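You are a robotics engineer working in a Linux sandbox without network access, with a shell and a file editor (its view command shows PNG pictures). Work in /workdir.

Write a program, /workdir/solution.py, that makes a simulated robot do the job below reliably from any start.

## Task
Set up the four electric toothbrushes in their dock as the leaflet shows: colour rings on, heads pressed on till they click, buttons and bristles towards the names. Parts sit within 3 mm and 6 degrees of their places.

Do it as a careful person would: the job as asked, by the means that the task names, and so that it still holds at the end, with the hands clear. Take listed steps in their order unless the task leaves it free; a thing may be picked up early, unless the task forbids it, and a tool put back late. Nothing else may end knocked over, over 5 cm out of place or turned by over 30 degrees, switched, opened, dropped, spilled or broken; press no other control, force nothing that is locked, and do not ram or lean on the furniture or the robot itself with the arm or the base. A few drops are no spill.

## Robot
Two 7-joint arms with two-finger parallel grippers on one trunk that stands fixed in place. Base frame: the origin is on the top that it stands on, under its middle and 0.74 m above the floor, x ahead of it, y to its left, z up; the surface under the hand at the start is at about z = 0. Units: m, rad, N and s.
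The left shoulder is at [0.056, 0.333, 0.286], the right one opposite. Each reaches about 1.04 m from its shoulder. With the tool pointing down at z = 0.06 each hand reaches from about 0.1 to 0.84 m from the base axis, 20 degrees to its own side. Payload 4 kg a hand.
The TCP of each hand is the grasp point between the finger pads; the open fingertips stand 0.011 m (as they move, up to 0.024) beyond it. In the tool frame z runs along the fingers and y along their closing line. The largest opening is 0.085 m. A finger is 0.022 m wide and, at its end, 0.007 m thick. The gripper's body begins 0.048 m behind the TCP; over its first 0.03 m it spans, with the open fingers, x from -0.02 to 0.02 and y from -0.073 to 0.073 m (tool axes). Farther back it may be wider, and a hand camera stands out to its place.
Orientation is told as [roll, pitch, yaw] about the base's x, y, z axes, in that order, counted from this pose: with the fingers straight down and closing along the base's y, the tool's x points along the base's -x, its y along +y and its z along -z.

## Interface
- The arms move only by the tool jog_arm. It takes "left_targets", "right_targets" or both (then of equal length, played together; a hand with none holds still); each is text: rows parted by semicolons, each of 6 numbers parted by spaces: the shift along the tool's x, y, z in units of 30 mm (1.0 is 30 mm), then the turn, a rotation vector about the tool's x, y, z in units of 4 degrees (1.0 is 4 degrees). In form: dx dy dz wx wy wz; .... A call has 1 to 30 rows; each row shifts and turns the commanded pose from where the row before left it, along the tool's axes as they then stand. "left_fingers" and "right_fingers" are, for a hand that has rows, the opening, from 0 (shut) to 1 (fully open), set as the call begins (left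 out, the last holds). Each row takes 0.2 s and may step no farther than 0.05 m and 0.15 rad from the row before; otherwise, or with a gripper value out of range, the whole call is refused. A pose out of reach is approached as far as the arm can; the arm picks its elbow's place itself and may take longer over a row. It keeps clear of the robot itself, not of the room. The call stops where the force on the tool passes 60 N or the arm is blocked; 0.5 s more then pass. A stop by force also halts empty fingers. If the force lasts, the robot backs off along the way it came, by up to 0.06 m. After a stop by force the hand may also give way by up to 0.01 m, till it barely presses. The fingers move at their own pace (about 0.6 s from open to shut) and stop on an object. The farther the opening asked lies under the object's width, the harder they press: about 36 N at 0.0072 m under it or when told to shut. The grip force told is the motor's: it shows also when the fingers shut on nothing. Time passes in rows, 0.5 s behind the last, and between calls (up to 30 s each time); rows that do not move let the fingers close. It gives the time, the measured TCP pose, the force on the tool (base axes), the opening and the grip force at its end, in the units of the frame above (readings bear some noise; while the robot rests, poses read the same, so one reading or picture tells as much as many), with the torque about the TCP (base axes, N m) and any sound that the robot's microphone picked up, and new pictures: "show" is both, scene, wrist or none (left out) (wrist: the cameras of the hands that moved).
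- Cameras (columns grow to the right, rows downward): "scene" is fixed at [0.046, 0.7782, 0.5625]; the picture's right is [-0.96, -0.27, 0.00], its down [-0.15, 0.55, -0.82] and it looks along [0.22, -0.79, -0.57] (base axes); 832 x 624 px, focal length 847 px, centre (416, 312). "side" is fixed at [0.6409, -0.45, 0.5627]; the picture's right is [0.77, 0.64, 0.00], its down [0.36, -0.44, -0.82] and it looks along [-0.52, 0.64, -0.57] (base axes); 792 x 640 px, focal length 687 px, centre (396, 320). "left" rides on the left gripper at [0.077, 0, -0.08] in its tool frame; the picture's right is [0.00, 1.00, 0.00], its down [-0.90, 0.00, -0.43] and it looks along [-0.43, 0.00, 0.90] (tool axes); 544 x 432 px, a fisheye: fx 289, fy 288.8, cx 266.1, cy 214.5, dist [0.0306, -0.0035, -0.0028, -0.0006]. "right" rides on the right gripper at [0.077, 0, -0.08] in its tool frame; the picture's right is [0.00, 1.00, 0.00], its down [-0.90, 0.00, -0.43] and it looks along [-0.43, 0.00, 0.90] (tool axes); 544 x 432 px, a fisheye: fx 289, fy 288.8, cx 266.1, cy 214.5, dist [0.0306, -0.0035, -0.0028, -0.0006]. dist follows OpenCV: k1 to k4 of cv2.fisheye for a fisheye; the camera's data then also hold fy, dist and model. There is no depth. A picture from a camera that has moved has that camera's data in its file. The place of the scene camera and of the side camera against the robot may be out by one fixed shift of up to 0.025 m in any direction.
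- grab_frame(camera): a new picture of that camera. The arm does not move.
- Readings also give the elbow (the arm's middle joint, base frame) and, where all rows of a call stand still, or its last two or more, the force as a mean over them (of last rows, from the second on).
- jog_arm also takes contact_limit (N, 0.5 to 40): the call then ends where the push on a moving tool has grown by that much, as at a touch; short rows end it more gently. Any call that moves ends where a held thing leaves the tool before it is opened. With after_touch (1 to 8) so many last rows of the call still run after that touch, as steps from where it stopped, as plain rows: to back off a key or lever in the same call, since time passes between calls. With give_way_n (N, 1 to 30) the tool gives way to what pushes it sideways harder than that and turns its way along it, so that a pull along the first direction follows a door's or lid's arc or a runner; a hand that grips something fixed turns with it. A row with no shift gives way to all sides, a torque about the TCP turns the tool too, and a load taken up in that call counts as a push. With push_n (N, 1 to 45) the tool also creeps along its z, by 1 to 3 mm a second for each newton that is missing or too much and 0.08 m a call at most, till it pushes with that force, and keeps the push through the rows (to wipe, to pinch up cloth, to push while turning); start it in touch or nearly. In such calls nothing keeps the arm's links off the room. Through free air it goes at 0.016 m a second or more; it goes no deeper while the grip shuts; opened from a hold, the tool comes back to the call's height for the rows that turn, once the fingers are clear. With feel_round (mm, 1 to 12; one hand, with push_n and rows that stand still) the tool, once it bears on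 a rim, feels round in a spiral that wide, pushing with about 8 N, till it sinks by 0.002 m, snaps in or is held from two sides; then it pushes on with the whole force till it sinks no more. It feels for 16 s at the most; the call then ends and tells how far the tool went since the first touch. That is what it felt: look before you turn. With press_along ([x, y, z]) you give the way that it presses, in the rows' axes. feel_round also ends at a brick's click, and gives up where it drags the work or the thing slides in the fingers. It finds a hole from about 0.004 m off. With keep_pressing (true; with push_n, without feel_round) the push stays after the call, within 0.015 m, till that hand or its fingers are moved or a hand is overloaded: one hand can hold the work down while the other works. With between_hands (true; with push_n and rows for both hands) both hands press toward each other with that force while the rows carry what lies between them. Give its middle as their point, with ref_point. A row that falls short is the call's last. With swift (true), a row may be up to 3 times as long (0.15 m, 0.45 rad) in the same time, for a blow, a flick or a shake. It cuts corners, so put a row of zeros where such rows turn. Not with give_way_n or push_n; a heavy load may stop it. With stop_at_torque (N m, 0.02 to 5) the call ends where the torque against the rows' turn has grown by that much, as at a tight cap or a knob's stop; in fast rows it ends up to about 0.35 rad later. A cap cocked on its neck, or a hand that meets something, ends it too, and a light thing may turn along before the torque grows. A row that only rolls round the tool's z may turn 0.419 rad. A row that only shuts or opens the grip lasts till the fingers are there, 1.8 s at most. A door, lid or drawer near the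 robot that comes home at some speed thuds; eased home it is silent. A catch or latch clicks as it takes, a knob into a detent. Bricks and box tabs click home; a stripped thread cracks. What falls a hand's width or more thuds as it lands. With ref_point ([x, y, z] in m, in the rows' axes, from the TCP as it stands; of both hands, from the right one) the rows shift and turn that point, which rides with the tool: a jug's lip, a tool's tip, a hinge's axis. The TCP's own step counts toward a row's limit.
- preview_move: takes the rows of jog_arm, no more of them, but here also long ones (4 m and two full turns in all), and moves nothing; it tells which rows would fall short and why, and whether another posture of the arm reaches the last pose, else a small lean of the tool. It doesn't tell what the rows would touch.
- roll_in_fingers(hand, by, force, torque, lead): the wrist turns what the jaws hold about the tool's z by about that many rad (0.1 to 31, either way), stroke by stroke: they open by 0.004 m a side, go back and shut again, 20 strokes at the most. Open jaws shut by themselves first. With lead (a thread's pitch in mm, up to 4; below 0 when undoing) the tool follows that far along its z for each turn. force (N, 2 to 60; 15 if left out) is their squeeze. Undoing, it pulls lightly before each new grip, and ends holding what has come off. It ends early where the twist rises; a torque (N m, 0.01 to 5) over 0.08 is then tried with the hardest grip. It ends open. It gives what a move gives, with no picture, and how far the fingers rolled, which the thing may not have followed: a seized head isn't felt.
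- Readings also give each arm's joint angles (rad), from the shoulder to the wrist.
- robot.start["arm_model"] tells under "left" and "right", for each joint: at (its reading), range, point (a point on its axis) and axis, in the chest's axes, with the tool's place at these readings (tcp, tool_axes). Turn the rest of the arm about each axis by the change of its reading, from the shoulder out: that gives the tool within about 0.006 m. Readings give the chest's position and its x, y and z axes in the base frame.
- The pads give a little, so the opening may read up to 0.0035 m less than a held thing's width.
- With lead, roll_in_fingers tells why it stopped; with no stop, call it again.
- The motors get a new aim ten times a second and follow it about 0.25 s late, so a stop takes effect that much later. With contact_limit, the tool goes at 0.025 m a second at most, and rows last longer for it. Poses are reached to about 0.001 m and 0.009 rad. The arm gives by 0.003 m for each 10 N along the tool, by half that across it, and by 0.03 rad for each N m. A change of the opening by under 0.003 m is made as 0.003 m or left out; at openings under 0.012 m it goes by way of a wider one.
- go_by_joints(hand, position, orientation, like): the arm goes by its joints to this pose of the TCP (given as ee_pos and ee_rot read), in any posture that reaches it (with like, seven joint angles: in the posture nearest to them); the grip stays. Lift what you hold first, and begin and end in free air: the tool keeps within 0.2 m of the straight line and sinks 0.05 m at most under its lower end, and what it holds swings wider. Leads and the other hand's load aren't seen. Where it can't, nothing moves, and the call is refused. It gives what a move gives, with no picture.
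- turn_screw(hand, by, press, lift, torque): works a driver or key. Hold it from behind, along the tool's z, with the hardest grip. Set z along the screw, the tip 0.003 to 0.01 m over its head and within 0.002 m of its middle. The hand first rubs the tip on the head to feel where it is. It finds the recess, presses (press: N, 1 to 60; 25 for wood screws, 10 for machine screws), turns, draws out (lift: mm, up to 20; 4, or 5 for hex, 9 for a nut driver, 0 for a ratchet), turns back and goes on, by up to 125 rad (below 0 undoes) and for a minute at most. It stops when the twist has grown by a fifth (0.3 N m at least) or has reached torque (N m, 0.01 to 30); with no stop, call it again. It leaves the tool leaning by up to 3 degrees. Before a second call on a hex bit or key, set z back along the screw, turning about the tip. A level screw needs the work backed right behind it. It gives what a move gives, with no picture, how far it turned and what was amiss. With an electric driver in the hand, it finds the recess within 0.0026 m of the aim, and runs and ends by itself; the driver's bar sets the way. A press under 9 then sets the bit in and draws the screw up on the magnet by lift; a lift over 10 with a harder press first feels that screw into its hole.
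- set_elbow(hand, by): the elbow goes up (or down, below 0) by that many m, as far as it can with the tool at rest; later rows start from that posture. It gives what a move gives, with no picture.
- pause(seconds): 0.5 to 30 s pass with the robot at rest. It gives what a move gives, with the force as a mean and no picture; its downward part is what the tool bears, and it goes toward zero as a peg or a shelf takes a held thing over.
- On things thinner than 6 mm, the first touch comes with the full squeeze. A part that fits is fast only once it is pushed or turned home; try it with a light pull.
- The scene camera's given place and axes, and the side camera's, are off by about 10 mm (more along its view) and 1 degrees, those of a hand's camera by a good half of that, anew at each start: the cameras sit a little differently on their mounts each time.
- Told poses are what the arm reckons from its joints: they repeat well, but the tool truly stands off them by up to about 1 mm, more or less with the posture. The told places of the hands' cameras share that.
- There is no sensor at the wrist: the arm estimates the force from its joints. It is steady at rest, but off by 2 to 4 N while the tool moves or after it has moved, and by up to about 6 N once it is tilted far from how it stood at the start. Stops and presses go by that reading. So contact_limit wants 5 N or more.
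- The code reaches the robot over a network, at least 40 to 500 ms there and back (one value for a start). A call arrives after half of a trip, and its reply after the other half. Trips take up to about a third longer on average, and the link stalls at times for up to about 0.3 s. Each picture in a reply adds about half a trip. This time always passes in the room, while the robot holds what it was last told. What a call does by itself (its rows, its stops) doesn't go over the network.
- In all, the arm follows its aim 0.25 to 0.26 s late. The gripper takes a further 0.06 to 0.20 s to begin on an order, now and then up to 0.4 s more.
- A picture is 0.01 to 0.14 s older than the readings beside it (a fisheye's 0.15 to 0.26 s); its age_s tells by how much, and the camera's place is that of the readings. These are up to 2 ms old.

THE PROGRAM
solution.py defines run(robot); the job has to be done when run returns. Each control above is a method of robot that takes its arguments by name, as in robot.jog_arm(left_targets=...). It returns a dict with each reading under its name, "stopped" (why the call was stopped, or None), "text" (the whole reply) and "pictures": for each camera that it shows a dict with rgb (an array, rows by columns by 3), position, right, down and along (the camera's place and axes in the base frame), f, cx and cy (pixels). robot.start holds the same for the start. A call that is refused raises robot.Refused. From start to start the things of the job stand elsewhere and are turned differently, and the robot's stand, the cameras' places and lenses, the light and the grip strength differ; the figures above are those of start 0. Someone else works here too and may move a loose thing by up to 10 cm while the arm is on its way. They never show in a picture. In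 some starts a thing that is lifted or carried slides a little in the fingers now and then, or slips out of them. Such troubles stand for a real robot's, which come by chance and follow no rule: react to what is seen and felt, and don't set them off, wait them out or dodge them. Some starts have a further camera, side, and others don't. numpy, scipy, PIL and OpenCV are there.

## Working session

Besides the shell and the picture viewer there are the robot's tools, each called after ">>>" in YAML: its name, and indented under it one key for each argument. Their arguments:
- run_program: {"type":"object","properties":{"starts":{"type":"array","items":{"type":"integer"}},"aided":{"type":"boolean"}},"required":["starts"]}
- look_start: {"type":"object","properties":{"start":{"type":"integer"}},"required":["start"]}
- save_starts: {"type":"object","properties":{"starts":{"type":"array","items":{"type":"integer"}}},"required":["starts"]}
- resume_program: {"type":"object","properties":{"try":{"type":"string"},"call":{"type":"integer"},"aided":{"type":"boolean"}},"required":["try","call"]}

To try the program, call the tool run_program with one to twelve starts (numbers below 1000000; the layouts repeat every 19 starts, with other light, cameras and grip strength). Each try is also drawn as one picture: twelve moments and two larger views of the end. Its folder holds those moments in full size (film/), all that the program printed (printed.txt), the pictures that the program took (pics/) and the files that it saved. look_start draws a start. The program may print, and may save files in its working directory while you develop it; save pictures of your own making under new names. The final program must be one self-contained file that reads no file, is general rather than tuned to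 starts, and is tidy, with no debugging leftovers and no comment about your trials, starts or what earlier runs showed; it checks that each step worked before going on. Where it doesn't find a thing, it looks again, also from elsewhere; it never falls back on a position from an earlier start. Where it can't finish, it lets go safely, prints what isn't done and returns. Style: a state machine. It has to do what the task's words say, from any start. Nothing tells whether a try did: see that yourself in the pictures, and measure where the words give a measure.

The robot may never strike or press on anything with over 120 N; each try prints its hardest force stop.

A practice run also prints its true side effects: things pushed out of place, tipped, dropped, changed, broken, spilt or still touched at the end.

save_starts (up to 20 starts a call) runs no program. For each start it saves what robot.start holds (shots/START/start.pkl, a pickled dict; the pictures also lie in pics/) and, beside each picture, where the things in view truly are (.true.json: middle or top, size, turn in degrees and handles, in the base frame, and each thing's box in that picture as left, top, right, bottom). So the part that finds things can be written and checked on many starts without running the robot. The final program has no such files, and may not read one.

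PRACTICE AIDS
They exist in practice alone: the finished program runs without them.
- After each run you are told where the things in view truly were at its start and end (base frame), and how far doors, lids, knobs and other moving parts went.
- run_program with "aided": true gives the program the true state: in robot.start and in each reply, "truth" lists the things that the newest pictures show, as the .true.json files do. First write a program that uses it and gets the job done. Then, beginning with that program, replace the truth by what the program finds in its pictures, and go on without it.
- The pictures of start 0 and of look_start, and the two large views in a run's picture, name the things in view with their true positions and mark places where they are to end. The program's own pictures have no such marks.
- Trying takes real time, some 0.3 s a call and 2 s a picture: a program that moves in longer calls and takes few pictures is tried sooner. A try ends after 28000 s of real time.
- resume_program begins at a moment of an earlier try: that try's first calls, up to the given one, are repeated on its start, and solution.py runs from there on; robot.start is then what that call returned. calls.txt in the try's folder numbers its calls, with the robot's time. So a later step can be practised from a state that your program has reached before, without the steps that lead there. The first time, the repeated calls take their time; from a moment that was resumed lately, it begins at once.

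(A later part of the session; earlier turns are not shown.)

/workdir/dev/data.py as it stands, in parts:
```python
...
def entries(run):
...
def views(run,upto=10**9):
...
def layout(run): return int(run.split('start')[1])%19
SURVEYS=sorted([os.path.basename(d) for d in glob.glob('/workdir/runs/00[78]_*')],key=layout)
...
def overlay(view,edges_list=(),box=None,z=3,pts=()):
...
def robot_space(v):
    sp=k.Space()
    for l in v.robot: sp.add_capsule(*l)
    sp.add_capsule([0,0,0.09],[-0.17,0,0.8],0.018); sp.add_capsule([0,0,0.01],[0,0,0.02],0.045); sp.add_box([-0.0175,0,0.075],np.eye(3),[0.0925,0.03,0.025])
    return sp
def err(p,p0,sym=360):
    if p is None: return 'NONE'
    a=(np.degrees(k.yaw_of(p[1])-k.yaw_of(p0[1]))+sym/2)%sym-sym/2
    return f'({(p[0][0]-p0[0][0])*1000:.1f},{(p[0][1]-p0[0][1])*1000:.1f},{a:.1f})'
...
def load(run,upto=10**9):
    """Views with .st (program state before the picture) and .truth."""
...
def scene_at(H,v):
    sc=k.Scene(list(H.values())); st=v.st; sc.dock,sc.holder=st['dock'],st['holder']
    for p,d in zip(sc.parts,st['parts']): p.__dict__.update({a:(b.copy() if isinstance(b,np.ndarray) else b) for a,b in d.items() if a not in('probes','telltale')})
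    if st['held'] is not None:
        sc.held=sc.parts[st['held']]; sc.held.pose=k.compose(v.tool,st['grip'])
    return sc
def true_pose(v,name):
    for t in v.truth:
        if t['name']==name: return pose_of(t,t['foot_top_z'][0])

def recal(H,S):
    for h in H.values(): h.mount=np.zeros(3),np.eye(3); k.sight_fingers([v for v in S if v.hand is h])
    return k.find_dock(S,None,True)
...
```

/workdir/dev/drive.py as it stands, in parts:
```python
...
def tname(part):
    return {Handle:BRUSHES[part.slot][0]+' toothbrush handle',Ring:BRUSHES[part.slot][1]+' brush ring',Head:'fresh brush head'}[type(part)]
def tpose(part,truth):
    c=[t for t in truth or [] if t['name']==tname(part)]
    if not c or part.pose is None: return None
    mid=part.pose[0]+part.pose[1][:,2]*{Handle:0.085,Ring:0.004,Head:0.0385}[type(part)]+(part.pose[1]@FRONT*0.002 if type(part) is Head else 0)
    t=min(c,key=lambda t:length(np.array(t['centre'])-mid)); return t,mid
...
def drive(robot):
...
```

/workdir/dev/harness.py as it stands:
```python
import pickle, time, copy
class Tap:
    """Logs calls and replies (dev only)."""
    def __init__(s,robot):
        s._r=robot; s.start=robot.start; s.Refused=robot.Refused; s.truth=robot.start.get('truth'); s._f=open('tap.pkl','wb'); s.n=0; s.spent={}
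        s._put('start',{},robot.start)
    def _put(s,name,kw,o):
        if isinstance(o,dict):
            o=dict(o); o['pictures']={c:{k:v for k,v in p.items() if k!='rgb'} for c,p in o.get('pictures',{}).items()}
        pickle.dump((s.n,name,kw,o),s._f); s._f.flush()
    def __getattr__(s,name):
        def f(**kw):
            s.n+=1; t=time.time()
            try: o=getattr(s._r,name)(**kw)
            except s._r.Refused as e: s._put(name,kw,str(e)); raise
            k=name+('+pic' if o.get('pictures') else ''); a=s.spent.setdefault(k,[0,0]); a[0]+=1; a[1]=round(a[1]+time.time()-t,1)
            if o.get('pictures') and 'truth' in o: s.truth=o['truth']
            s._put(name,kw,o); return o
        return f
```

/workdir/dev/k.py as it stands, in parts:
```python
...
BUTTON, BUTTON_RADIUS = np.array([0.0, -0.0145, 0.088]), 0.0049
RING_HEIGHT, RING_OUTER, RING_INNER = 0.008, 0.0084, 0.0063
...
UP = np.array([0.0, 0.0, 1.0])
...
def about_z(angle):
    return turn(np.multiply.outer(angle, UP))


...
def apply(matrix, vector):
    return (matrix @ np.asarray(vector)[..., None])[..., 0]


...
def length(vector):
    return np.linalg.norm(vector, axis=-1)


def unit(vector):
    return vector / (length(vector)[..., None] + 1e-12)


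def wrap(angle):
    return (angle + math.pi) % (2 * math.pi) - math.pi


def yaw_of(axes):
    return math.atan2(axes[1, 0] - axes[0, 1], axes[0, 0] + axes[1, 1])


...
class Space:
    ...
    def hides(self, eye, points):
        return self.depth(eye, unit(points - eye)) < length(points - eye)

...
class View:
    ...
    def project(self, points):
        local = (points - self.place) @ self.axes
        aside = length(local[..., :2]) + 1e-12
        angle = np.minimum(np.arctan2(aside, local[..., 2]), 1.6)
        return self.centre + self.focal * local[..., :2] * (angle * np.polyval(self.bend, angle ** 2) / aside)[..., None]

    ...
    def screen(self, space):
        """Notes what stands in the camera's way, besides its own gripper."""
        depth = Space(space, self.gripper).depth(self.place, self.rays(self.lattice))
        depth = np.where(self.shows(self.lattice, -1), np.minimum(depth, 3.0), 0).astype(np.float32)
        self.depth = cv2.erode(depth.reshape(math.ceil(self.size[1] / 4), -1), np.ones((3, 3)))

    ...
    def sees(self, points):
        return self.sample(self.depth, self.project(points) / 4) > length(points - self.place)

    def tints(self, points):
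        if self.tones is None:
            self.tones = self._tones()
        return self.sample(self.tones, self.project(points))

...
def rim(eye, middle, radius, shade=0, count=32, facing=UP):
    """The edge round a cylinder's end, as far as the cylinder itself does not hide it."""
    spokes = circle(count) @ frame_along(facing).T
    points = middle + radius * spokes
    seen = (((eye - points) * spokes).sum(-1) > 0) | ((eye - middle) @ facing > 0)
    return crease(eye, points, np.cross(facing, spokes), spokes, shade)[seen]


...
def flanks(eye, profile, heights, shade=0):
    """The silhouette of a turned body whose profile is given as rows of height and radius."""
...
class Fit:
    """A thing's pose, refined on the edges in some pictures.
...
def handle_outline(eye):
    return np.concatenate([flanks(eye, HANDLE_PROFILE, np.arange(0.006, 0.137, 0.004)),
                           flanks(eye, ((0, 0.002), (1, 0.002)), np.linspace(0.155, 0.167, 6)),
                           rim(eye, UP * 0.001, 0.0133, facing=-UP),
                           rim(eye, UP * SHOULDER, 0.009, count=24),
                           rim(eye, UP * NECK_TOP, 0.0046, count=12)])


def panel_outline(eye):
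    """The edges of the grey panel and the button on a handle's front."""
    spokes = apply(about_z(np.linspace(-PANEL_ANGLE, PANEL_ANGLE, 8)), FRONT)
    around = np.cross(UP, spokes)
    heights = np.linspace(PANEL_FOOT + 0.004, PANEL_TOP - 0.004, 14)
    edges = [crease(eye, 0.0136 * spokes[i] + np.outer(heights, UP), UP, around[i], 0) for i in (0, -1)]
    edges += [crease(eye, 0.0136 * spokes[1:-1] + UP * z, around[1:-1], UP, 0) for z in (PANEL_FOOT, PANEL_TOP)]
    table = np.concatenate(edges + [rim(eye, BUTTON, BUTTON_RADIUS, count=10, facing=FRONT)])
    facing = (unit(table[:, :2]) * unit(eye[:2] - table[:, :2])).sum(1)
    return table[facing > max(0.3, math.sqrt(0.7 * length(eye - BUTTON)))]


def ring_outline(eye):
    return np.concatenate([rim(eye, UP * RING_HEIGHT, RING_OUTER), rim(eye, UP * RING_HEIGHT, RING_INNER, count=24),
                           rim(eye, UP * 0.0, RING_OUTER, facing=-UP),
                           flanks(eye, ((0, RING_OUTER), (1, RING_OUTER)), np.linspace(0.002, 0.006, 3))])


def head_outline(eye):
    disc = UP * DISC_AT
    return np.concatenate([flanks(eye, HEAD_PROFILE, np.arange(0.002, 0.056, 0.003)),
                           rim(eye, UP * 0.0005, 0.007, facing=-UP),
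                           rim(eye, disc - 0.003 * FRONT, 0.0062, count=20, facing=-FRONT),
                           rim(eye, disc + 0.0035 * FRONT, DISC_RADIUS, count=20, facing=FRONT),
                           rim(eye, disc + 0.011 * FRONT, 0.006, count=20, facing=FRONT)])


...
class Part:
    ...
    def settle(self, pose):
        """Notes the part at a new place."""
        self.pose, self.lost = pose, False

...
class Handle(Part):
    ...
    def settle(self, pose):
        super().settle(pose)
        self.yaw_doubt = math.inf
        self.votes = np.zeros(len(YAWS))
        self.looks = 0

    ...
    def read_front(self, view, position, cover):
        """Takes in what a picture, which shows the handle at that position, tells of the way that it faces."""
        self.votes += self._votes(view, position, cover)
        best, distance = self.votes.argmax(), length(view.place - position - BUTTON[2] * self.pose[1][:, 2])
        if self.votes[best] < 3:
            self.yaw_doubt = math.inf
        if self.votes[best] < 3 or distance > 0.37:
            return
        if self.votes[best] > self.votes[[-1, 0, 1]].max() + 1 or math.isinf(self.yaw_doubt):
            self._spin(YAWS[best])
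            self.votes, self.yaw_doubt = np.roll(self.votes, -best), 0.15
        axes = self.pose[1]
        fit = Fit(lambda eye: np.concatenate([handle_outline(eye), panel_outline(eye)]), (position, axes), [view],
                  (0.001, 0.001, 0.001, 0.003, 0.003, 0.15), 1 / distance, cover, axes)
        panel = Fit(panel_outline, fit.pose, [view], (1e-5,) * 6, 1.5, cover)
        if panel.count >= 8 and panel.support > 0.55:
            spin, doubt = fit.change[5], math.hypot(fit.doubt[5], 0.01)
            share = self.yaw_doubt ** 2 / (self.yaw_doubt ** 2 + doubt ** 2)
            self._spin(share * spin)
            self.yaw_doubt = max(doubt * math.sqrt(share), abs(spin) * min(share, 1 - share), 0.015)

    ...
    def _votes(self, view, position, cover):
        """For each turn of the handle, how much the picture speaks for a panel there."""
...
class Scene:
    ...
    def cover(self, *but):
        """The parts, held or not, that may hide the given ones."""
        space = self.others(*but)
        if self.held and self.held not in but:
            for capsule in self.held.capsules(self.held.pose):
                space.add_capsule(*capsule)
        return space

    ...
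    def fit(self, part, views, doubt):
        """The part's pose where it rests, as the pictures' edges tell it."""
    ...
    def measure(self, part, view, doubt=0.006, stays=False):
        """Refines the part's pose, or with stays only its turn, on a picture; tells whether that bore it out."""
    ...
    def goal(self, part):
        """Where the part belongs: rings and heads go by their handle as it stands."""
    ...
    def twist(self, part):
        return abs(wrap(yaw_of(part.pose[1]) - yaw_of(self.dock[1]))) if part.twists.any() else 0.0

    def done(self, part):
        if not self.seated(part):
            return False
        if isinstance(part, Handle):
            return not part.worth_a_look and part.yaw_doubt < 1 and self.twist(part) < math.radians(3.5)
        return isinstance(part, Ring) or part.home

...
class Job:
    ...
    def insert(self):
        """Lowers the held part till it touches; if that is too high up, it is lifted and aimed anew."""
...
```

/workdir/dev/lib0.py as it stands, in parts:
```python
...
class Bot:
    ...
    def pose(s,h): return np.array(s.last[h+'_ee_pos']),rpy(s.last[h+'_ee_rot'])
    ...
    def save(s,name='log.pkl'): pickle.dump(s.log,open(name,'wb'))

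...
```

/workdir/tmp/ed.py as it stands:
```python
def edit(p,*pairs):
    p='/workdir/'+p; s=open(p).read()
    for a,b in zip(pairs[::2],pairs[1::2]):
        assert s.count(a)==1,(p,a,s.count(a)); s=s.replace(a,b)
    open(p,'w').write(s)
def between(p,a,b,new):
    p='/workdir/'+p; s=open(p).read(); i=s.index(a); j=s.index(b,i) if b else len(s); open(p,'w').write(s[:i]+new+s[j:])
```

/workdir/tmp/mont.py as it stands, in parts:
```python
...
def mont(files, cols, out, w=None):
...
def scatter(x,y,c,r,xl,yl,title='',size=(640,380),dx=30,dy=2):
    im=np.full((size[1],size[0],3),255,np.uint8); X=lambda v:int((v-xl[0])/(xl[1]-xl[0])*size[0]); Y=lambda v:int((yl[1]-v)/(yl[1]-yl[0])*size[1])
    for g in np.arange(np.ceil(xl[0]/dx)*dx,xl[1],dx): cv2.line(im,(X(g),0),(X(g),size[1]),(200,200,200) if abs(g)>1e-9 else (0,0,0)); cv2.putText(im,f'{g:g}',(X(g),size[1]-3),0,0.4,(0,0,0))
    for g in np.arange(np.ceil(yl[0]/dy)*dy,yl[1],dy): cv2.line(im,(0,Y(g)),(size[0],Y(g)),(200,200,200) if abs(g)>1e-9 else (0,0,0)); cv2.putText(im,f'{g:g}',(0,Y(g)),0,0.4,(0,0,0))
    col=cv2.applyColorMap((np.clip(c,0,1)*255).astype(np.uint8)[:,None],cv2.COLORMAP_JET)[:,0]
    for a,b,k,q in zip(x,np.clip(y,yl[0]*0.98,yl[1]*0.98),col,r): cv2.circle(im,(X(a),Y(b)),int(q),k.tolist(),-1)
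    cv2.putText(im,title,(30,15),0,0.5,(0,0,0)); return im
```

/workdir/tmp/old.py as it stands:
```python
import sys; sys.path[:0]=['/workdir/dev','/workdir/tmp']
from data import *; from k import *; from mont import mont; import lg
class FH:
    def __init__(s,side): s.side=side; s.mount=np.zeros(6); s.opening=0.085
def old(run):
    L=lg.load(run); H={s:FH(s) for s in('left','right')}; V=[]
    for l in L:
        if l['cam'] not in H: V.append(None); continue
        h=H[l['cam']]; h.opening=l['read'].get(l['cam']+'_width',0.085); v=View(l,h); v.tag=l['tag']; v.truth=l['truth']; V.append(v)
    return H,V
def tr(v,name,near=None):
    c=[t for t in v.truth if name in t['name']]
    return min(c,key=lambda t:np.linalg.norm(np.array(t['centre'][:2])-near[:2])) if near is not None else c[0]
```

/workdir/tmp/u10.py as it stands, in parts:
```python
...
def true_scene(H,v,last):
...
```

```bash
cd /workdir; sed -n '/RELEASE Ha3/,$p' runs/013_start1/log.txt | grep -v "CHOOSE.. *\[\|held\|CARRY\|measure Ri\|RECOVER" | cut -c1-130 | sed 's/Ha0(.*Ri0/Ri0/; s/ \[.*//' | awk '!(/measure/ && $3$5$6==p){print} {p=$3$5$6}' | head -150
```

```text
#125-128 RELEASE Ha3 (1,-1,0,1°)
#128-128 CHOOSE Ha0 
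#128-131 INSPECT Ha0 Ha0(0,-1,-0,1°)d1.5 Ha1(1,-1,-0,-1°)d1.3 Ha2(2,-1,-0,-1°)d1.3 Ha3(1,-1,0,0°)d1.5
#131-131 CHOOSE Ha1 right cost 0.5 pitch 0 rise 0.19 aside False
   #134 measure Ha1 True (-0,-2,-0,0°) d1.2
   #136 measure Ha1 True (1,-1,-0,-0°) d1.0
   #139 measure Ha1 True (2,-1,0,-0°) d0.9
#131-143 GRASP Ha1 
#144-149 INSERT Ha1 gap 0.6 F
#149-152 RELEASE Ha1 (1,-0,0,-0°)
#152-152 CHOOSE Ha1 
#152-155 INSPECT Ha1 Ha0(0,-1,-0,0°)d1.0 Ha1(1,-0,0,1°)d1.4 Ha2(2,-1,-0,-1°)d0.9 Ha3(1,-1,0,-0°)d1.0
#155-155 CHOOSE Ri0 right cost 0.9 pitch 15 rise 0.21 aside False
#155-167 GRASP Ri0 
#170-170 CHOOSE Ri0 
#170-175 SEARCH Ri0 Ri0(1,-1,0,tilt180) Ri1(0,0,-0) Ri2(-1,-3,0) R
#175-175 CHOOSE Ri0 right cost 0.2 pitch 0 rise 0.21 aside False
#175-187 GRASP Ri0 
   #189 measure Ha0 True (2,-0,-0,0°) d1.0
   #191 measure Ha0 True (2,-1,-0,0°) d1.0
#188-193 INSERT Ri0 gap 2.1 F
#193-196 RELEASE Ri0 (1,-1,0,tilt180)
#196-196 CHOOSE Ha0 right cost 1.3 pitch 0 rise 0.19 aside False
   #199 measure Ha0 True (2,-1,-0,0°) d1.0
#196-208 GRASP Ha0 
#209-214 INSERT Ha0 gap 0.2 F
#214-217 RELEASE Ha0 (1,-1,0,1°)
#217-217 CHOOSE Ha0 
#217-220 INSPECT Ha0 Ha0(1,-1,0,2°)d1.4 Ha1(1,-0,0,-0°)d1.0 Ha2(2,-1,-0,-1°)d0.9 Ha3(1,-1,0,-0°)d0.9
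#220-220 CHOOSE Ri1 right cost 1.3 pitch 15 rise 0.21 aside False
#220-232 GRASP Ri1 
   #234 measure Ha1 True (1,-1,0,-0°) d0.9
   #236 measure Ha1 True (2,-1,0,-0°) d0.9
   #248 measure Ha1 True (1,-1,0,-0°) d0.9
   #256 measure Ha1 True (2,-1,0,-0°) d0.9
#233-259 INSERT Ri1 TROUBLE the purple ring does not go in
#262-288 INSERT Ri1 TROUBLE the purple ring does not go in
#291-296 INSERT Ri1 gap 1.9 F
#296-299 RELEASE Ri1 (-14,8,0)
#299-299 CHOOSE Ri1 right cost 0.2 pitch 0 rise 0.21 aside False
#299-304 GRASP Ri1 TROUBLE the purple ring is not plain to see
#306-306 CHOOSE Ri1 
#306-311 SEARCH Ri1 Ri0(2,-1,0,tilt180) Ri1(1,-1,0) Ri2(-1,-3,0) R
#311-311 CHOOSE Ri1 right cost 0.2 pitch 0 rise 0.21 aside False
#311-323 GRASP Ri1 
   #325 measure Ha1 True (1,-1,0,-0°) d0.9
#324-337 INSERT Ri1 gap 2.9 F
#337-340 RELEASE Ri1 (2,-1,1)
#340-340 CHOOSE Ri2 left cost 3.1 pitch 30 rise 0.21 aside False
#340-355 GRASP Ri2 
   #357 measure Ha2 True (-0,0,-0,-1°) d0.9
#356-361 INSERT Ri2 gap -1.0 F
#361-364 RELEASE Ri2 (-0,-1,1)
#364-364 CHOOSE Ri3 right cost 1.7 pitch 0 rise 0.21 aside False
#364-379 GRASP Ri3 
   #381 measure Ha3 True (1,-1,0,-0°) d0.9
   #383 measure Ha3 True (0,-1,0,-0°) d0.9
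#380-385 INSERT Ri3 gap -1.1 F
#385-388 RELEASE Ri3 (0,-1,1)
#388-388 CHOOSE He0 right cost 3.1 pitch 15 rise 0.20 aside False
   #391 measure He0 True (1,-1,0,-1°) d4.1
   #393 measure He0 True (1,-1,0,-2°) d2.0
   #396 measure He0 True (1,-1,1,-1°) d1.4
#388-400 GRASP He0 
   #402 measure Ha0 True (2,0,0,2°) d1.4
#401-406 INSERT He0 gap 5.9 F
#406-414 PRESS He0 home True
#414-417 RELEASE He0 (2,-1,1,-1°)
#417-417 CHOOSE Ha2 right cost 1.3 pitch 0 rise 0.19 aside False
   #420 measure Ha2 True (1,-1,-0,-1°) d0.9
   #422 measure Ha2 True (2,-1,-0,-0°) d0.9
   #425 measure Ha2 True (2,-1,0,0°) d0.9
#417-429 GRASP Ha2 
#430-435 INSERT Ha2 gap -0.3 F
#435-438 RELEASE Ha2 (1,-1,1,-0°)
#438-438 CHOOSE Ri2 
#438-443 SEARCH Ri2 Ri0(1,-2,0,tilt180) Ri1(2,-1,1) Ri2(2,-1,1) Ri3
#443-443 CHOOSE Ha2 
#443-445 INSPECT Ha2 Ha0(1,-1,0,2°)d1.1 Ha1(1,-1,0,0°)d0.9 Ha2(1,-1,1,0°)d1.6 Ha3(0,-1,0,-0°)d0.9
#445-445 CHOOSE He1 right cost 1.1 pitch 15 rise 0.20 aside False
   #449 measure He1 True (2,-1,0,0°) d3.5
   #451 measure He1 True (2,-1,0,1°) d1.8
   #454 measure He1 True (2,-2,0,0°) d1.2
#445-458 GRASP He1 
   #460 measure Ha1 True (2,-1,0,0°) d0.9
   #462 measure Ha1 True (1,-1,0,1°) d0.9
#459-464 INSERT He1 gap 5.2 F
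#464-474 PRESS He1 home True
#474-477 RELEASE He1 (1,-2,2,-0°)
#477-477 CHOOSE He2 right cost 3.4 pitch 15 rise 0.20 aside False
   #480 measure He2 True (2,-1,0,7°) d3.8
   #482 measure He2 True (1,-1,0,5°) d1.7
   #485 measure He2 True (1,-1,0,5°) d1.2
#477-489 GRASP He2 
   #491 measure Ha2 True (2,-3,1,1°) d1.2
   #493 measure Ha2 True (1,-1,1,1°) d1.0
#490-495 INSERT He2 gap 10.9 F
#495-508 PRESS He2 home True
#508-511 RELEASE He2 (1,-2,2,-1°)
#511-511 CHOOSE He3 left cost 2.1 pitch 0 rise 0.20 aside False
   #517 measure He3 True (0,-1,0,1°) d5.0
   #519 measure He3 True (-0,0,0,1°) d2.0
   #522 measure He3 True (-1,0,0,2°) d1.5
#511-526 GRASP He3 
   #528 measure Ha3 True (-1,-0,0,-0°) d0.9
   #530 measure Ha3 True (-1,1,-0,-0°) d0.9
#527-532 INSERT He3 gap 12.6 F
#532-544 PRESS He3 home True
#544-547 RELEASE He3 (-1,2,0,0°)
#547-547 CHOOSE He3 
#547-550 VERIFY He3 Ri0(1,-2,0,tilt180) Ri1(1,-2,1) Ri2(1,-2,1) Ri3(
#550-552 FINISH He3 
```

```bash
cd /workdir; cat > tmp/u13.py <<'E'
from old import *
import drive
np.set_printoptions(precision=1,suppress=True,linewidth=200)
def show(run,ns,z=6,outline=None):
    H,V=load(run,max(ns)); ims=[]
    for n in ns:
        v=next(v for v in V if v.n==n); sc=scene_at(H,v); p=sc.parts[v.st['part']]
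        t,_=drive.tpose(p,v.truth); P=np.array([*t['centre'][:2],t['foot_top_z'][0]]),np.eye(3)
        f=Fit(outline or p.outline,p.pose if sc.held else P,[v],(0.001,0.001,0.0002,0.002,0.002,1e-4),3,None)
        print(n,f.support,f.count,(f.pose[0]-P[0])*1000); c=v.project(f.pose[0]+0.004*UP).astype(int)
        ims.append(overlay(v,f.edges,box=(c[0]-30,c[1]-30,c[0]+30,c[1]+30),z=z))
    return ims
if __name__=='__main__':
    mont(show('013_start9',[140,191,195,197,270,274,276,299]),4,'/workdir/tmp/a.png')
E
python3 tmp/u13.py
```

```text
140 0.45454545454545453 35 [ 0.3 -0.7 -0. ]
191 0.6883116883116883 53 [-0.4 -0.5 -0. ]
195 0.5714285714285714 32 [-0.2 -0.2  0.1]
197 0.5 28 [0.3 0.3 0. ]
270 0.5454545454545454 42 [-0.4 -0.4  0. ]
274 0.5 26 [ 0.4 -0.  -0.2]
276 0.5833333333333334 28 [-0.4 -0.5  0.6]
299 0.6909090909090909 38 [ 0.3 -0.3 -0.5]
```

View /workdir/tmp/a.png

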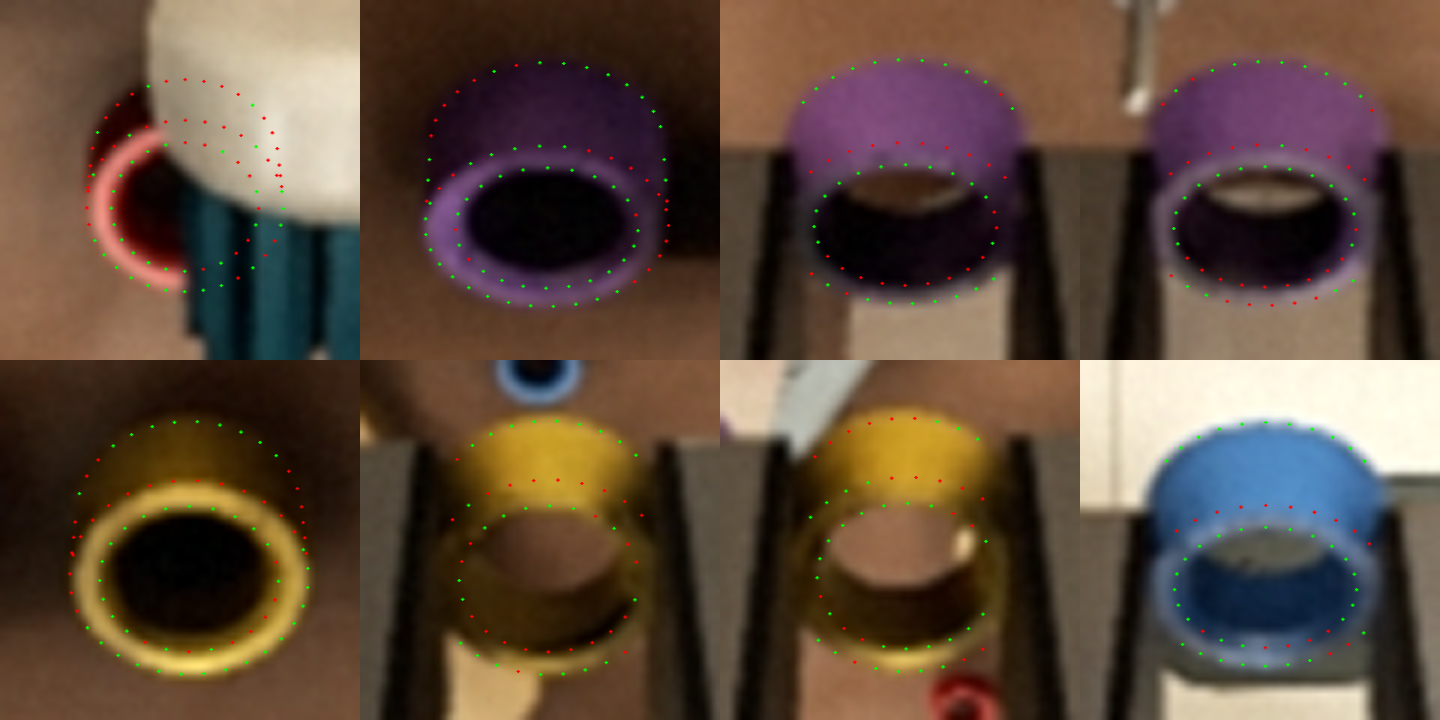

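```bash
cd /workdir; cat > tmp/u14.py <<'E'
from old import *
run=sys.argv[1]
H,V=load(run); D=next(p for v in V if (p:=true_pose(v,'toothbrush dock'))); d0=V[12].st['dock']; print('anchor',err(d0,D)); last=None
for v,w in zip(V[12:],V[13:]):
    if w.st['dock'][0] is not None and length(w.st['dock'][0]-v.st['dock'][0])>0:
        sc=scene_at(H,v); f=Fit(dock_outline,d0,[v],(0.004,0.004,0.0003,0.001,0.001,0.02),5,sc.cover())
        print(v.n,v.st['state'][:3],v.st['part'],err(w.st['dock'],D),'from anchor',err(f.pose,D),f's{f.support:.2f} n{f.count}',end=' | ')
E
python3 tmp/u14.py 013_start1
```

```text
anchor (-0.5,-0.1,-0.5)
56 INS 0 (0.7,-1.2,-1.0) from anchor (0.7,-1.2,-1.0) s0.99 n81 | 58 INS 0 (0.3,-1.3,-0.4) from anchor (0.3,-1.4,-0.4) s0.84 n113 | 77 INS 1 (0.7,-0.8,-0.2) from anchor (0.7,-0.8,-0.2) s0.97 n205 | 79 INS 1 (1.1,-0.9,0.1) from anchor (1.1,-0.7,-0.0) s0.61 n70 | 98 INS 2 (1.0,-0.4,-0.1) from anchor (1.1,-0.4,-0.2) s0.90 n144 | 100 INS 2 (1.0,-0.4,-0.4) from anchor (1.0,-0.4,-0.4) s0.69 n79 | 121 INS 3 (0.2,0.1,-0.4) from anchor (0.2,0.0,-0.4) s0.84 n149 | 123 INS 3 (0.6,0.1,-0.4) from anchor (0.8,0.2,-0.3) s0.61 n76 | 131 INS 0 (1.0,-1.0,-0.2) from anchor (1.0,-1.1,-0.2) s0.71 n141 | 145 INS 1 (1.7,-0.2,-0.2) from anchor (1.5,-0.2,-0.2) s0.86 n165 | 147 INS 1 (1.3,-0.7,-0.3) from anchor (1.2,-0.6,-0.4) s0.62 n84 | 155 INS 1 (0.9,-0.8,-0.3) from anchor (0.9,-0.9,-0.3) s0.68 n136 | 189 INS 4 (1.6,-0.9,-0.1) from anchor (1.5,-0.9,-0.1) s0.66 n71 | 191 INS 4 (2.3,-2.3,0.4) from anchor (2.0,-2.3,0.4) s0.60 n51 | 210 INS 0 (1.4,-1.6,-0.3) from anchor (1.5,-1.5,-0.3) s0.84 n179 | 212 INS 0 (1.2,-1.6,-0.2) from anchor (1.2,-1.5,-0.2) s0.62 n75 | 220 INS 0 (1.2,-1.2,-0.2) from anchor (1.1,-1.4,-0.2) s0.71 n139 | 234 INS 5 (0.6,-1.5,-0.5) from anchor (0.6,-1.5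,-0.6) s0.68 n86 | 236 INS 5 (0.7,-1.4,-0.4) from anchor (1.0,-1.3,-0.4) s0.71 n52 | 240 INS 5 (0.8,-1.4,-0.4) from anchor (0.9,-1.3,-0.5) s0.71 n56 | 244 INS 5 (0.5,-1.2,-0.4) from anchor (0.9,-1.0,-0.4) s0.76 n53 | 248 INS 5 (0.5,-1.5,-0.4) from anchor (0.8,-1.3,-0.4) s0.68 n52 | 252 INS 5 (0.5,-1.3,-0.3) from anchor (0.9,-1.2,-0.3) s0.71 n51 | 256 INS 5 (0.6,-1.4,-0.4) from anchor (1.0,-1.3,-0.3) s0.79 n55 | 325 INS 5 (2.0,-0.8,-0.2) from anchor (1.8,-0.7,-0.3) s0.71 n105 | 327 INS 5 (1.7,-0.8,-0.2) from anchor (1.4,-0.7,-0.3) s0.62 n82 | 331 INS 5 (1.9,-0.9,-0.3) from anchor (1.5,-0.8,-0.3) s0.66 n90 | 335 INS 5 (1.7,-0.6,-0.3) from anchor (1.4,-0.6,-0.2) s0.70 n96 | 357 INS 6 (1.1,-0.7,-0.3) from anchor (-0.3,-0.0,0.0) s0.73 n44 | 359 INS 6 (0.9,-0.3,0.0) from anchor (0.3,0.0,-0.0) s0.66 n53 | 381 INS 7 (1.8,0.1,-0.2) from anchor (1.8,0.2,-0.2) s0.68 n122 | 383 INS 7 (1.4,-0.3,-0.3) from anchor (1.4,-0.2,-0.3) s0.69 n108 | 402 INS 8 (2.9,-2.7,-0.4) from anchor (2.6,-2.4,-0.5) s0.72 n135 | 404 INS 8 (2.7,-2.8,-0.6) from anchor (2.1,-2.5,-0.7) s0.55 n103 | 431 INS 2 (0.4,-0.4,-0.4) from anchor (0.7,-0.6,-0.4) s0.86 n173 | 433 INS 2 (0.7,-0.6,-0.3) from anchor (0.8,-0.7,-0.3) s0.63 n112 | 445 INS 2 (1.4,0.1,-0.4) from anchor (1.6,-0.7,-0.3) s0.73 n147 | 460 INS 9 (1.6,-0.7,-0.2) from anchor (1.4,-0.9,-0.2) s0.66 n131 | 462 INS 9 (1.2,-0.7,-0.3) from anchor (1.1,-0.8,-0.2) s0.78 n156 | 491 INS 10 (1.5,-0.7,-0.4) from anchor (1.5,-0.7,-0.4) s0.82 n159 | 493 INS 10 (1.1,-0.6,-0.5) from anchor (1.2,-0.7,-0.5) s0.76 n155 | 528 INS 11 (-1.7,-1.1,-0.6) from anchor (-1.7,-0.8,-0.5) s0.77 n118 | 530 INS 11 (-1.5,-0.9,-0.5) from anchor (-1.3,-0.6,-0.4) s0.61 n93 | 
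```

```bash
cd /workdir; python3 - <<'E'
import sys; sys.path[:0]=['/workdir/dev','/workdir/tmp']
from old import *
H,V=load('013_start1',421)
for n in (134,199,420):
    v=next(v for v in V if v.n==n); sc=scene_at(H,v); p=sc.parts[v.st['part']]
    print(n,p.name,(p.pose[0]-sc.goal(p)[0])*1000,np.degrees(sc.twist(p)),np.degrees(yaw_of(p.pose[1])),np.degrees(yaw_of(sc.dock[1])),p.yaw_doubt,p.looks,sc.done(p))
E
```

```text
134 white handle [ 0.07816136  0.22713403 -0.2631918 ] 7.340793069624436 -163.82196849111543 -171.16276156073988 0.023339521754096187 0 False
199 black handle [-0.68206927  0.08061246 -0.41493827] 3.9601642658421037 -174.5555546434595 -170.59539037761738 0.01768045204268455 1 False
420 pink handle [-3.60564678  3.50564464 -1.04261375] 0.3363447164958691 -171.90477575172727 -171.5684310352314 0.015 0 False
```

```bash
cd /workdir; sed -n '1,/RELEASE Ha1/p' runs/013_start1/log.txt | cut -c1-150 | grep -v "CHOOSE.. *\[" | tail -32; python3 - <<'E'
import sys; sys.path[:0]=['/workdir/dev','/workdir/tmp']
from old import *
last={}
for n,name,kw,r in entries('013_start1'):
    if isinstance(r,dict) and r.get('pictures'):
        for t in r['truth']:
            if 'handle' in t['name'] and t['centre'][2]<0.11 and last.get(t['name'])!=t['yaw']: print(n,t['name'][:5],t['yaw'],end='; '); last[t['name']]=t['yaw']
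E
```

```text
#25-25 CHOOSE Ha0  [0s cpu0.0]
#25-29 INSPECT Ha0 Ha0(0,-0,-0,93°)dinf Ha1(-0,-0,0,1°)d1.5 Ha2(-1,-1,-0,-8°)d8.6 Ha3(-0,1,-0,72°)dinf [12s cpu0.4]
#29-29 CHOOSE Ha0  [0s cpu0.0]
#29-32 INSPECT Ha0 Ha0(0,-0,-0,-2°)d1.5 Ha1(-0,-0,0,1°)d1.5 Ha2(-1,-1,-0,-8°)d8.6 Ha3(-0,1,-0,72°)dinf [10s cpu0.8]
#32-32 CHOOSE Ha2  [0s cpu0.0]
#32-35 INSPECT Ha2 Ha0(0,-0,-0,4°)d5.3 Ha1(-0,-0,0,-0°)d1.0 Ha2(-1,-1,-0,-0°)d1.4 Ha3(-0,1,-0,1°)d1.5 [5s cpu0.5]
#35-35 CHOOSE Ha0  [0s cpu0.0]
#35-38 INSPECT Ha0 Ha0(0,-0,-0,4°)d5.3 Ha1(-0,-0,0,-0°)d1.0 Ha2(-1,-1,-0,-0°)d1.4 Ha3(-0,1,-0,1°)d1.5 [4s cpu0.3]
#38-38 CHOOSE Ha0  [0s cpu0.0]
#38-40 INSPECT Ha0 Ha0(0,-0,-0,4°)d5.3 Ha1(-0,-0,0,-0°)d1.0 Ha2(-1,-1,-0,-0°)d1.4 Ha3(-0,1,-0,1°)d1.5 [3s cpu0.3]
#40-40 CHOOSE Ha0 right cost 1.6 pitch 30 rise 0.21 aside False [1s cpu0.7]
   #44 measure Ha0 True (3,-1,-0,4°) d5.3
   #46 measure Ha0 True (2,-1,-0,4°) d5.3
   #49 measure Ha0 True (2,-2,-0,4°) d5.3
   #53 held (1,-0,1,4°) sup 0.79 n81 grip [ 55.4   0.1 110.9]
#40-53 GRASP Ha0  [24s cpu0.5]
#53-55 CARRY Ha0  [14s cpu0.1]
   #56 held (2,-1,1,4°) sup 0.77 n81 grip [ 55.5   0.4 110.9]
   #58 held (1,-0,2,4°) sup 0.83 n87 grip [ 55.5   0.5 110.8]
#55-60 INSERT Ha0 gap 1.9 F [ 0.8 -0.5  0.1] [10s cpu0.2]
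#60-63 RELEASE Ha0 (0,-1,-0,4°) [4s cpu0.1]
#63-63 CHOOSE Ha1 right cost 0.9 pitch 15 rise 0.21 aside False [1s cpu0.9]
   #66 measure Ha1 True (1,-2,0,-0°) d0.9
   #68 measure Ha1 True (1,-2,0,-0°) d0.9
   #71 measure Ha1 True (1,-2,0,-0°) d0.9
   #75 held (2,-1,0,-0°) sup 0.71 n71 grip [-27.8   0.4 123.7]
#63-75 GRASP Ha1  [17s cpu0.4]
#75-76 CARRY Ha1  [5s cpu0.1]
   #77 held (1,-2,1,-8°) sup 0.78 n76 grip [-27.8   0.7 123.7]
   #79 held (1,-1,1,-8°) sup 0.73 n72 grip [-27.9   0.7 123.8]
#76-81 INSERT Ha1 gap 1.1 F [-0.1 -2.  -0.4] [10s cpu0.2]
#81-84 RELEASE Ha1 (1,-1,-0,-8°) [4s cpu0.1]
0 black -93.0; 0 white -104.0; 0 pink  -52.0; 0 green -72.0; 63 black -175.0; 84 white -163.0; 105 pink  -171.0; 128 green -172.0; 152 white -171.0; 217 black -172.0; 
```

```bash
cd /workdir; cat > tmp/u15.py <<'E'
from old import *
import drive
np.set_printoptions(precision=1,suppress=True,linewidth=200)
run=sys.argv[1]; s=int(sys.argv[2]); ns=[int(a) for a in sys.argv[3:]]
H,V=load(run,max(ns)); ims=[]
for n in ns:
    v=next(v for v in V if v.n==n); sc=scene_at(H,v); p=sc.parts[s]; P=true_pose(v,drive.tname(p)); p.pose=P
    f=sc.fit(p,[v],0.006); eye=(v.place-P[0])@P[1]; d=length(eye-BUTTON)
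    g=Fit(lambda eye: np.concatenate([handle_outline(eye), panel_outline(eye)]),f.pose,[v],(0.001,0.001,0.001,0.003,0.003,0.15),1/d,sc.cover(p),P[1])
    pn=Fit(panel_outline,g.pose,[v],(1e-5,)*6,1.5,sc.cover(p))
    print(n,'az %.0f d %.2f sup %.2f n%d'%(math.degrees(math.atan2(eye[0],-eye[1])),d,f.support,f.count),err(f.pose,P),'spin %.1f doubt %.1f panel %.2f n%d'%(np.degrees(g.change[5]),np.degrees(g.doubt[5]),pn.support,pn.count),p._votes(v,f.pose[0],sc.cover(p))[[-2,-1,0,1,2]])
    v.rgb=(255*(v.rgb/255.)**0.7).astype(np.uint8); im=overlay(v,g.edges,z=4); ims.append(im[:420,:400])
mont(ims,4,'/workdir/tmp/a.png')
E
python3 tmp/u15.py 013_start1 0 32 35 38 40
```

```text
32 az 35 d 0.30 sup 0.58 n73 (2.6,-0.2,0.0) spin -1.9 doubt 1.4 panel 0.85 n29 [2.3 4.1 6.1 5.3 2.9]
35 az 36 d 0.25 sup 0.55 n65 (0.7,0.1,-0.0) spin 11.4 doubt 1.5 panel 0.96 n26 [-0. -0. -0. -0. -0.]
38 az 35 d 0.42 sup 0.60 n77 (3.1,-1.3,0.0) spin -2.9 doubt 1.9 panel 0.88 n29 [0.7 1.3 1.9 2.  1.3]
40 az 21 d 0.40 sup 0.49 n63 (1.7,-1.9,-0.0) spin -1.7 doubt 1.8 panel 0.75 n27 [0.6 0.9 1.2 1.1 0.7]
```

View /workdir/tmp/a.png

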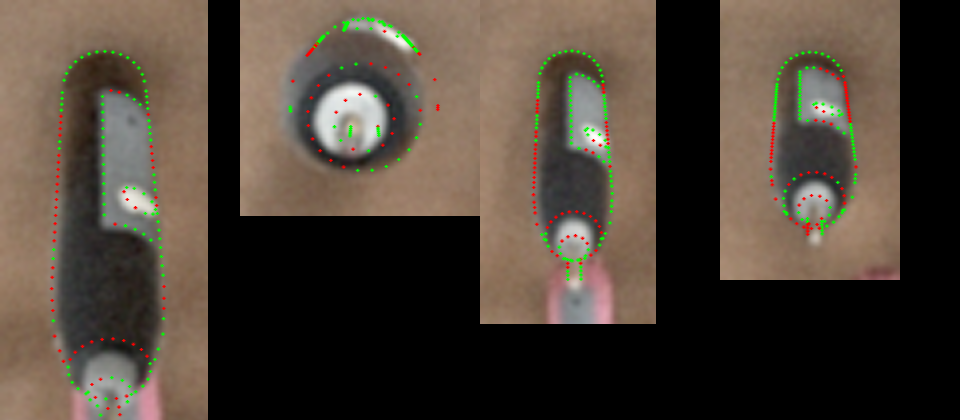

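```bash
cd /workdir; python3 - <<'E'
import sys; sys.path.insert(0,'tmp')
from ed import *
edit('src/e_fit.py','''    facing = (unit(table[:, :2]) * unit(eye[:2] - table[:, :2])).sum(1)
    return table[facing > max(0.3, math.sqrt(0.7 * length(eye - BUTTON)))]
''','''    sight = eye - table[:, :3]
    ahead = (unit(table[:, :2]) * sight[:, :2]).sum(1)
    return table[(ahead > 0.2 * length(sight)) & (ahead > np.sqrt(0.7 * length(sight)) * length(sight[:, :2]))]
''')
between('src/e_fit.py','def ring_outline','def head_outline','''def ring_outline(eye):
    """A ring's silhouette, and the edge of its hole."""
    top = rim(eye, UP * RING_HEIGHT, RING_OUTER)
    edges = [top[(top[:, :2] * (eye[:2] - top[:, :2])).sum(1) < 0], rim(eye, UP * RING_HEIGHT, RING_INNER, count=24),
             rim(eye, UP * 0.0, RING_OUTER, facing=-UP), flanks(eye, ((0, RING_OUTER), (1, RING_OUTER)), UP * 0.004)]
    return np.concatenate(edges)


''')
edit('src/g_parts.py','distance > 0.37','distance > 0.43')
E
grep -n "UP \* 0.004" src/e_fit.py; sed -i 's/((0, RING_OUTER), (1, RING_OUTER)), UP \* 0.004)/((0, RING_OUTER), (1, RING_OUTER)), np.linspace(0.002, 0.006, 3))/' src/e_fit.py
cat src/*.py > dev/k.py
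cat > tmp/u16.py <<'E'
from old import *
import drive
np.set_printoptions(precision=1,suppress=True,linewidth=200)
from u10 import true_scene
R=[]; rng=np.random.default_rng(0)
for run in sys.argv[1:]:
    H,V=load(run)
    for v in V:
        sc=true_scene(H,v,None)
        for p in sc.parts[:4]:
            if p.lost or length(p.pose[0]-v.place)>0.55 or p.slot==v.st['held']: continue
            P=p.pose; p.settle((P[0]+rng.normal(0,0.001,3)*(1,1,0),about_z(rng.uniform(0,6.3))))
            ok=sc.measure(p,v,0.004,True); eye=(v.place-P[0])@P[1]
            R.append((p.slot,ok,math.degrees(math.atan2(eye[0],-eye[1])),length(eye-BUTTON),np.degrees(wrap(yaw_of(p.pose[1])-yaw_of(P[1]))),np.degrees(p.yaw_doubt),v.n,p.votes.max()))
            if abs(R[-1][4])>4 and R[-1][5]<5 or abs(R[-1][4])>20 and R[-1][5]<50: print(run,np.array(R[-1]))
            p.pose=P
        v.tones=None
R=np.array(R)
for s in range(4):
    a=R[R[:,0]==s]; b=a[(np.abs(a[:,2])<60)&(a[:,3]<0.37)]; c=a[a[:,5]<3]
    print(s,len(a),'ok %.2f'%a[:,1].mean(),'facing',len(b),'read %.2f'%(b[:,5]<3).mean(),'err',np.percentile(np.abs(c[:,4]),[50,90,100]),len(c))
E
python3 tmp/u16.py 013_start1 013_start2 013_start9 012_start2
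```

```text
199:             rim(eye, UP * 0.0, RING_OUTER, facing=-UP), flanks(eye, ((0, RING_OUTER), (1, RING_OUTER)), UP * 0.004)]
013_start1 [  0.     1.   111.8    0.15  29.46   8.59  49.     3.  ]
013_start1 [ 1.    1.   63.84  0.19 21.4   8.59 49.    7.13]
013_start1 [  0.     1.   111.49   0.21  40.31   8.59  63.     3.01]
013_start1 [  0.     1.   103.35   0.19  97.62   8.59 100.     6.66]
013_start1 [  0.     1.    91.71   0.38  88.19   8.59 121.     3.01]
013_start1 [  0.     1.    36.92   0.26  17.08   1.84 155.     7.22]
013_start1 [  0.     1.   -98.35   0.23 -95.19   8.59 191.     3.97]
013_start1 [  0.     1.    94.4    0.23 100.11   8.59 201.     4.84]
013_start1 [  0.     1.    94.56   0.16 114.99   8.59 204.     4.57]
013_start1 [  0.     1.    94.36   0.24  93.78   8.59 217.     4.25]
013_start1 [  0.     1.   105.79   0.25 110.59   8.59 311.     3.27]
013_start1 [   3.      1.   -141.59    0.36  -96.1     8.59  396.      3.  ]
013_start1 [  0.     1.    68.93   0.32  76.11   8.59 493.     4.28]
013_start1 [  0.     1.   112.69   0.38 141.67   8.59 528.     3.32]
013_start1 [  0.     1.   112.79   0.33  90.66   8.59 530.     6.44]
013_start1 [  0.     1.   111.86   0.38 118.09   8.59 547.     4.95]
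013_start2 [  3.     1.   120.78   0.22 159.21   8.59  36.     8.  ]
013_start2 [  0.     1.   -63.48   0.22 -67.64   8.59  54.    10.73]
013_start2 [   0.      1.   -134.07    0.26 -131.97    8.59   68.     10.38]
013_start2 [  0.     1.   113.69   0.23 111.33   8.59  70.     4.43]
013_start2 [   0.      1.   -144.5     0.22 -141.44    8.59   75.      6.99]
013_start2 [   0.      1.   -144.68    0.15 -110.99    8.59   78.     10.11]
013_start2 [  0.     1.    84.4    0.28 117.94   8.59  91.     5.12]
013_start9 [   0.      1.   -122.28    0.16 -105.48    8.59   41.      7.53]
013_start9 [  0.     1.   102.47   0.37 109.34   8.59  89.     3.98]
013_start9 [  0.     1.   112.11   0.25  98.95   8.59 117.     5.16]
013_start9 [  0.     1.    60.     0.24  57.14   8.59 147.     4.67]
013_start9 [  0.     1.    60.45   0.24  75.69   1.36 159.     4.83]
013_start9 [  0.     1.    60.25   0.24  56.66   8.59 171.     4.93]
013_start9 [  0.     1.    60.18   0.24  53.26   8.59 183.     4.85]
013_start9 [  0.     1.    99.69   0.28 108.29   8.59 197.     8.15]
013_start9 [  0.     1.   100.08   0.23  84.79   8.59 203.     3.  ]
013_start9 [  0.     1.   100.16   0.23  85.78   8.59 207.     3.79]
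013_start9 [  0.     1.    99.86   0.23  84.67   8.59 219.     3.  ]
012_start2 [  0.     1.   -75.59   0.21 -73.54   8.59  49.    10.82]
012_start2 [  0.     1.   -65.61   0.22 -63.45   8.59  54.    10.32]
012_start2 [ 0.    1.   96.94  0.25 96.82  8.59 70.    6.51]
012_start2 [   0.      1.   -145.23    0.22 -139.39    8.59   75.      5.27]
012_start2 [   0.      1.   -145.39    0.14 -143.81    8.59   78.     14.83]
012_start2 [  0.     1.   106.05   0.33 101.54   8.59 121.     5.28]
012_start2 [  0.     1.   104.01   0.24  50.82   8.59 123.     4.9 ]
012_start2 [  2.     1.   139.18   0.11  93.86   8.59 126.     4.91]
012_start2 [  0.     1.   103.24   0.33 105.02   8.59 130.     4.73]
012_start2 [  2.     1.   130.3    0.13 103.58   8.59 134.     3.67]
012_start2 [  0.     1.   100.98   0.25  66.72   8.59 139.     3.  ]
012_start2 [  0.     1.    79.76   0.27  40.89   8.59 149.     5.43]
012_start2 [  0.     1.   143.72   0.31  79.8    8.59 173.     3.14]
012_start2 [   0.      1.   -147.26    0.28 -108.94    8.59  175.      7.35]
012_start2 [  0.     1.   119.07   0.32 117.95   8.59 182.     4.9 ]
012_start2 [   3.      1.   -102.02    0.14  -51.06    8.59  223.      3.14]
012_start2 [  0.     1.   108.1    0.23  99.06   8.59 232.     3.48]
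012_start2 [  0.     1.   172.24   0.21 175.02   8.59 239.    11.31]
012_start2 [  0.     1.   101.99   0.39  70.68   2.04 266.     3.  ]
0 347 ok 0.70 facing 68 read 0.29 err [ 1.43  9.74 75.69] 26
1 334 ok 0.75 facing 63 read 0.35 err [0.52 0.99 1.8 ] 26
2 346 ok 0.78 facing 83 read 0.43 err [0.4  0.97 1.65] 37
3 348 ok 0.67 facing 72 read 0.29 err [0.61 1.41 1.82] 24
```

```bash
cd /workdir; cat > tmp/u17.py <<'E'
from old import *
import pickle
from u10 import true_scene
R=[]; Z=[0.02,0.04,0.058,0.076,0.096,0.106,0.112]
def add(v,sc,ri):
    for p in sc.parts[:4]:
        if p.lost or length(p.pose[0]-v.place)>0.55 or (hasattr(v,'st') and p.slot==v.st['held']): continue
        f=sc.fit(p,[v],0.003)
        if f.support<0.35 or f.count<20: continue
        a=np.radians(np.arange(0,360,5)); spokes=apply(p.pose[1]@about_z(a),FRONT)
        pts=f.pose[0]+0.0135*spokes[:,None]+np.outer(Z,UP); sight=v.place-pts[:,3]; ho=(unit(sight)*spokes).sum(1)
        hid=sc.cover(p).hides(v.place,pts.reshape(-1,3)).reshape(pts.shape[:2])|~v.sees(pts)
        ok=~hid[:,2:].any(1)&(ho>0.45*ho.max())&(ho>0.1); t=v.tints(pts)
        for i in np.flatnonzero(ok): R.append((p.slot,ri,np.degrees(wrap(a[i])),ho[i],length(sight[i]),p.pose[0][2],*t[i].ravel()))
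    v.tones=None
for ri,run in enumerate(sys.argv[1:]):
    H,V=load(run)
    for v in V: add(v,true_scene(H,v,None),ri)
for ri,run in enumerate(SURVEYS):
    H,V=views(run); T=shot_truth(layout(run))
    for v in V: v.arms=robot_space(v); v.screen(v.arms)
    recal(H,V)
    for v in V: v.screen(v.arms); v.truth=[x for n,x in T.items() if n!='heads']+T['heads']; add(v,true_scene(H,v,None),100+ri)
np.save('/workdir/tmp/spokes.npy',np.array(R))
E
python3 tmp/u17.py 013_start1 013_start2 013_start9 012_start2; cat > tmp/u18.py <<'E'
import numpy as np,sys; sys.path.insert(0,'/workdir/tmp')
from mont import *
R=np.load('/workdir/tmp/spokes.npy'); ims=[]
for s in range(4):
    a=R[(R[:,0]==s)&(R[:,3]/R[:,4]>0.7)&((np.abs(R[:,2])<33)|(np.abs(R[:,2])>45))]; T=a[:,6:].reshape(len(a),-1,3); pan=np.abs(a[:,2])<35
    ins=T[:,2:4].mean(1); ab=T[:,5:].mean(1); d=ins-ab; r=np.full(len(a),1)
    if s<2: ims+= [scatter(ins[:,2],d[:,2],0.1+0.8*pan,r,(-2.2,1.2),(-1.5,2),f'{s}: light inside vs step',dx=0.5,dy=0.5,size=(500,350)), scatter(ins[:,2],np.hypot(ins[:,0],ins[:,1]),0.1+0.8*pan,r,(-2.2,1.2),(0,0.8),'light vs sat',dx=0.5,dy=0.1,size=(500,350))]
    else: ims+=[scatter(np.hypot(ins[:,0],ins[:,1]),np.hypot(d[:,0],d[:,1]),0.1+0.8*pan,r,(0,1.2),(0,1),f'{s}: sat inside vs tint step',dx=0.2,dy=0.1,size=(500,350))]
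mont(ims,3,'/workdir/tmp/a.png')
E
python3 tmp/u18.py
```

```text
(no output)
```

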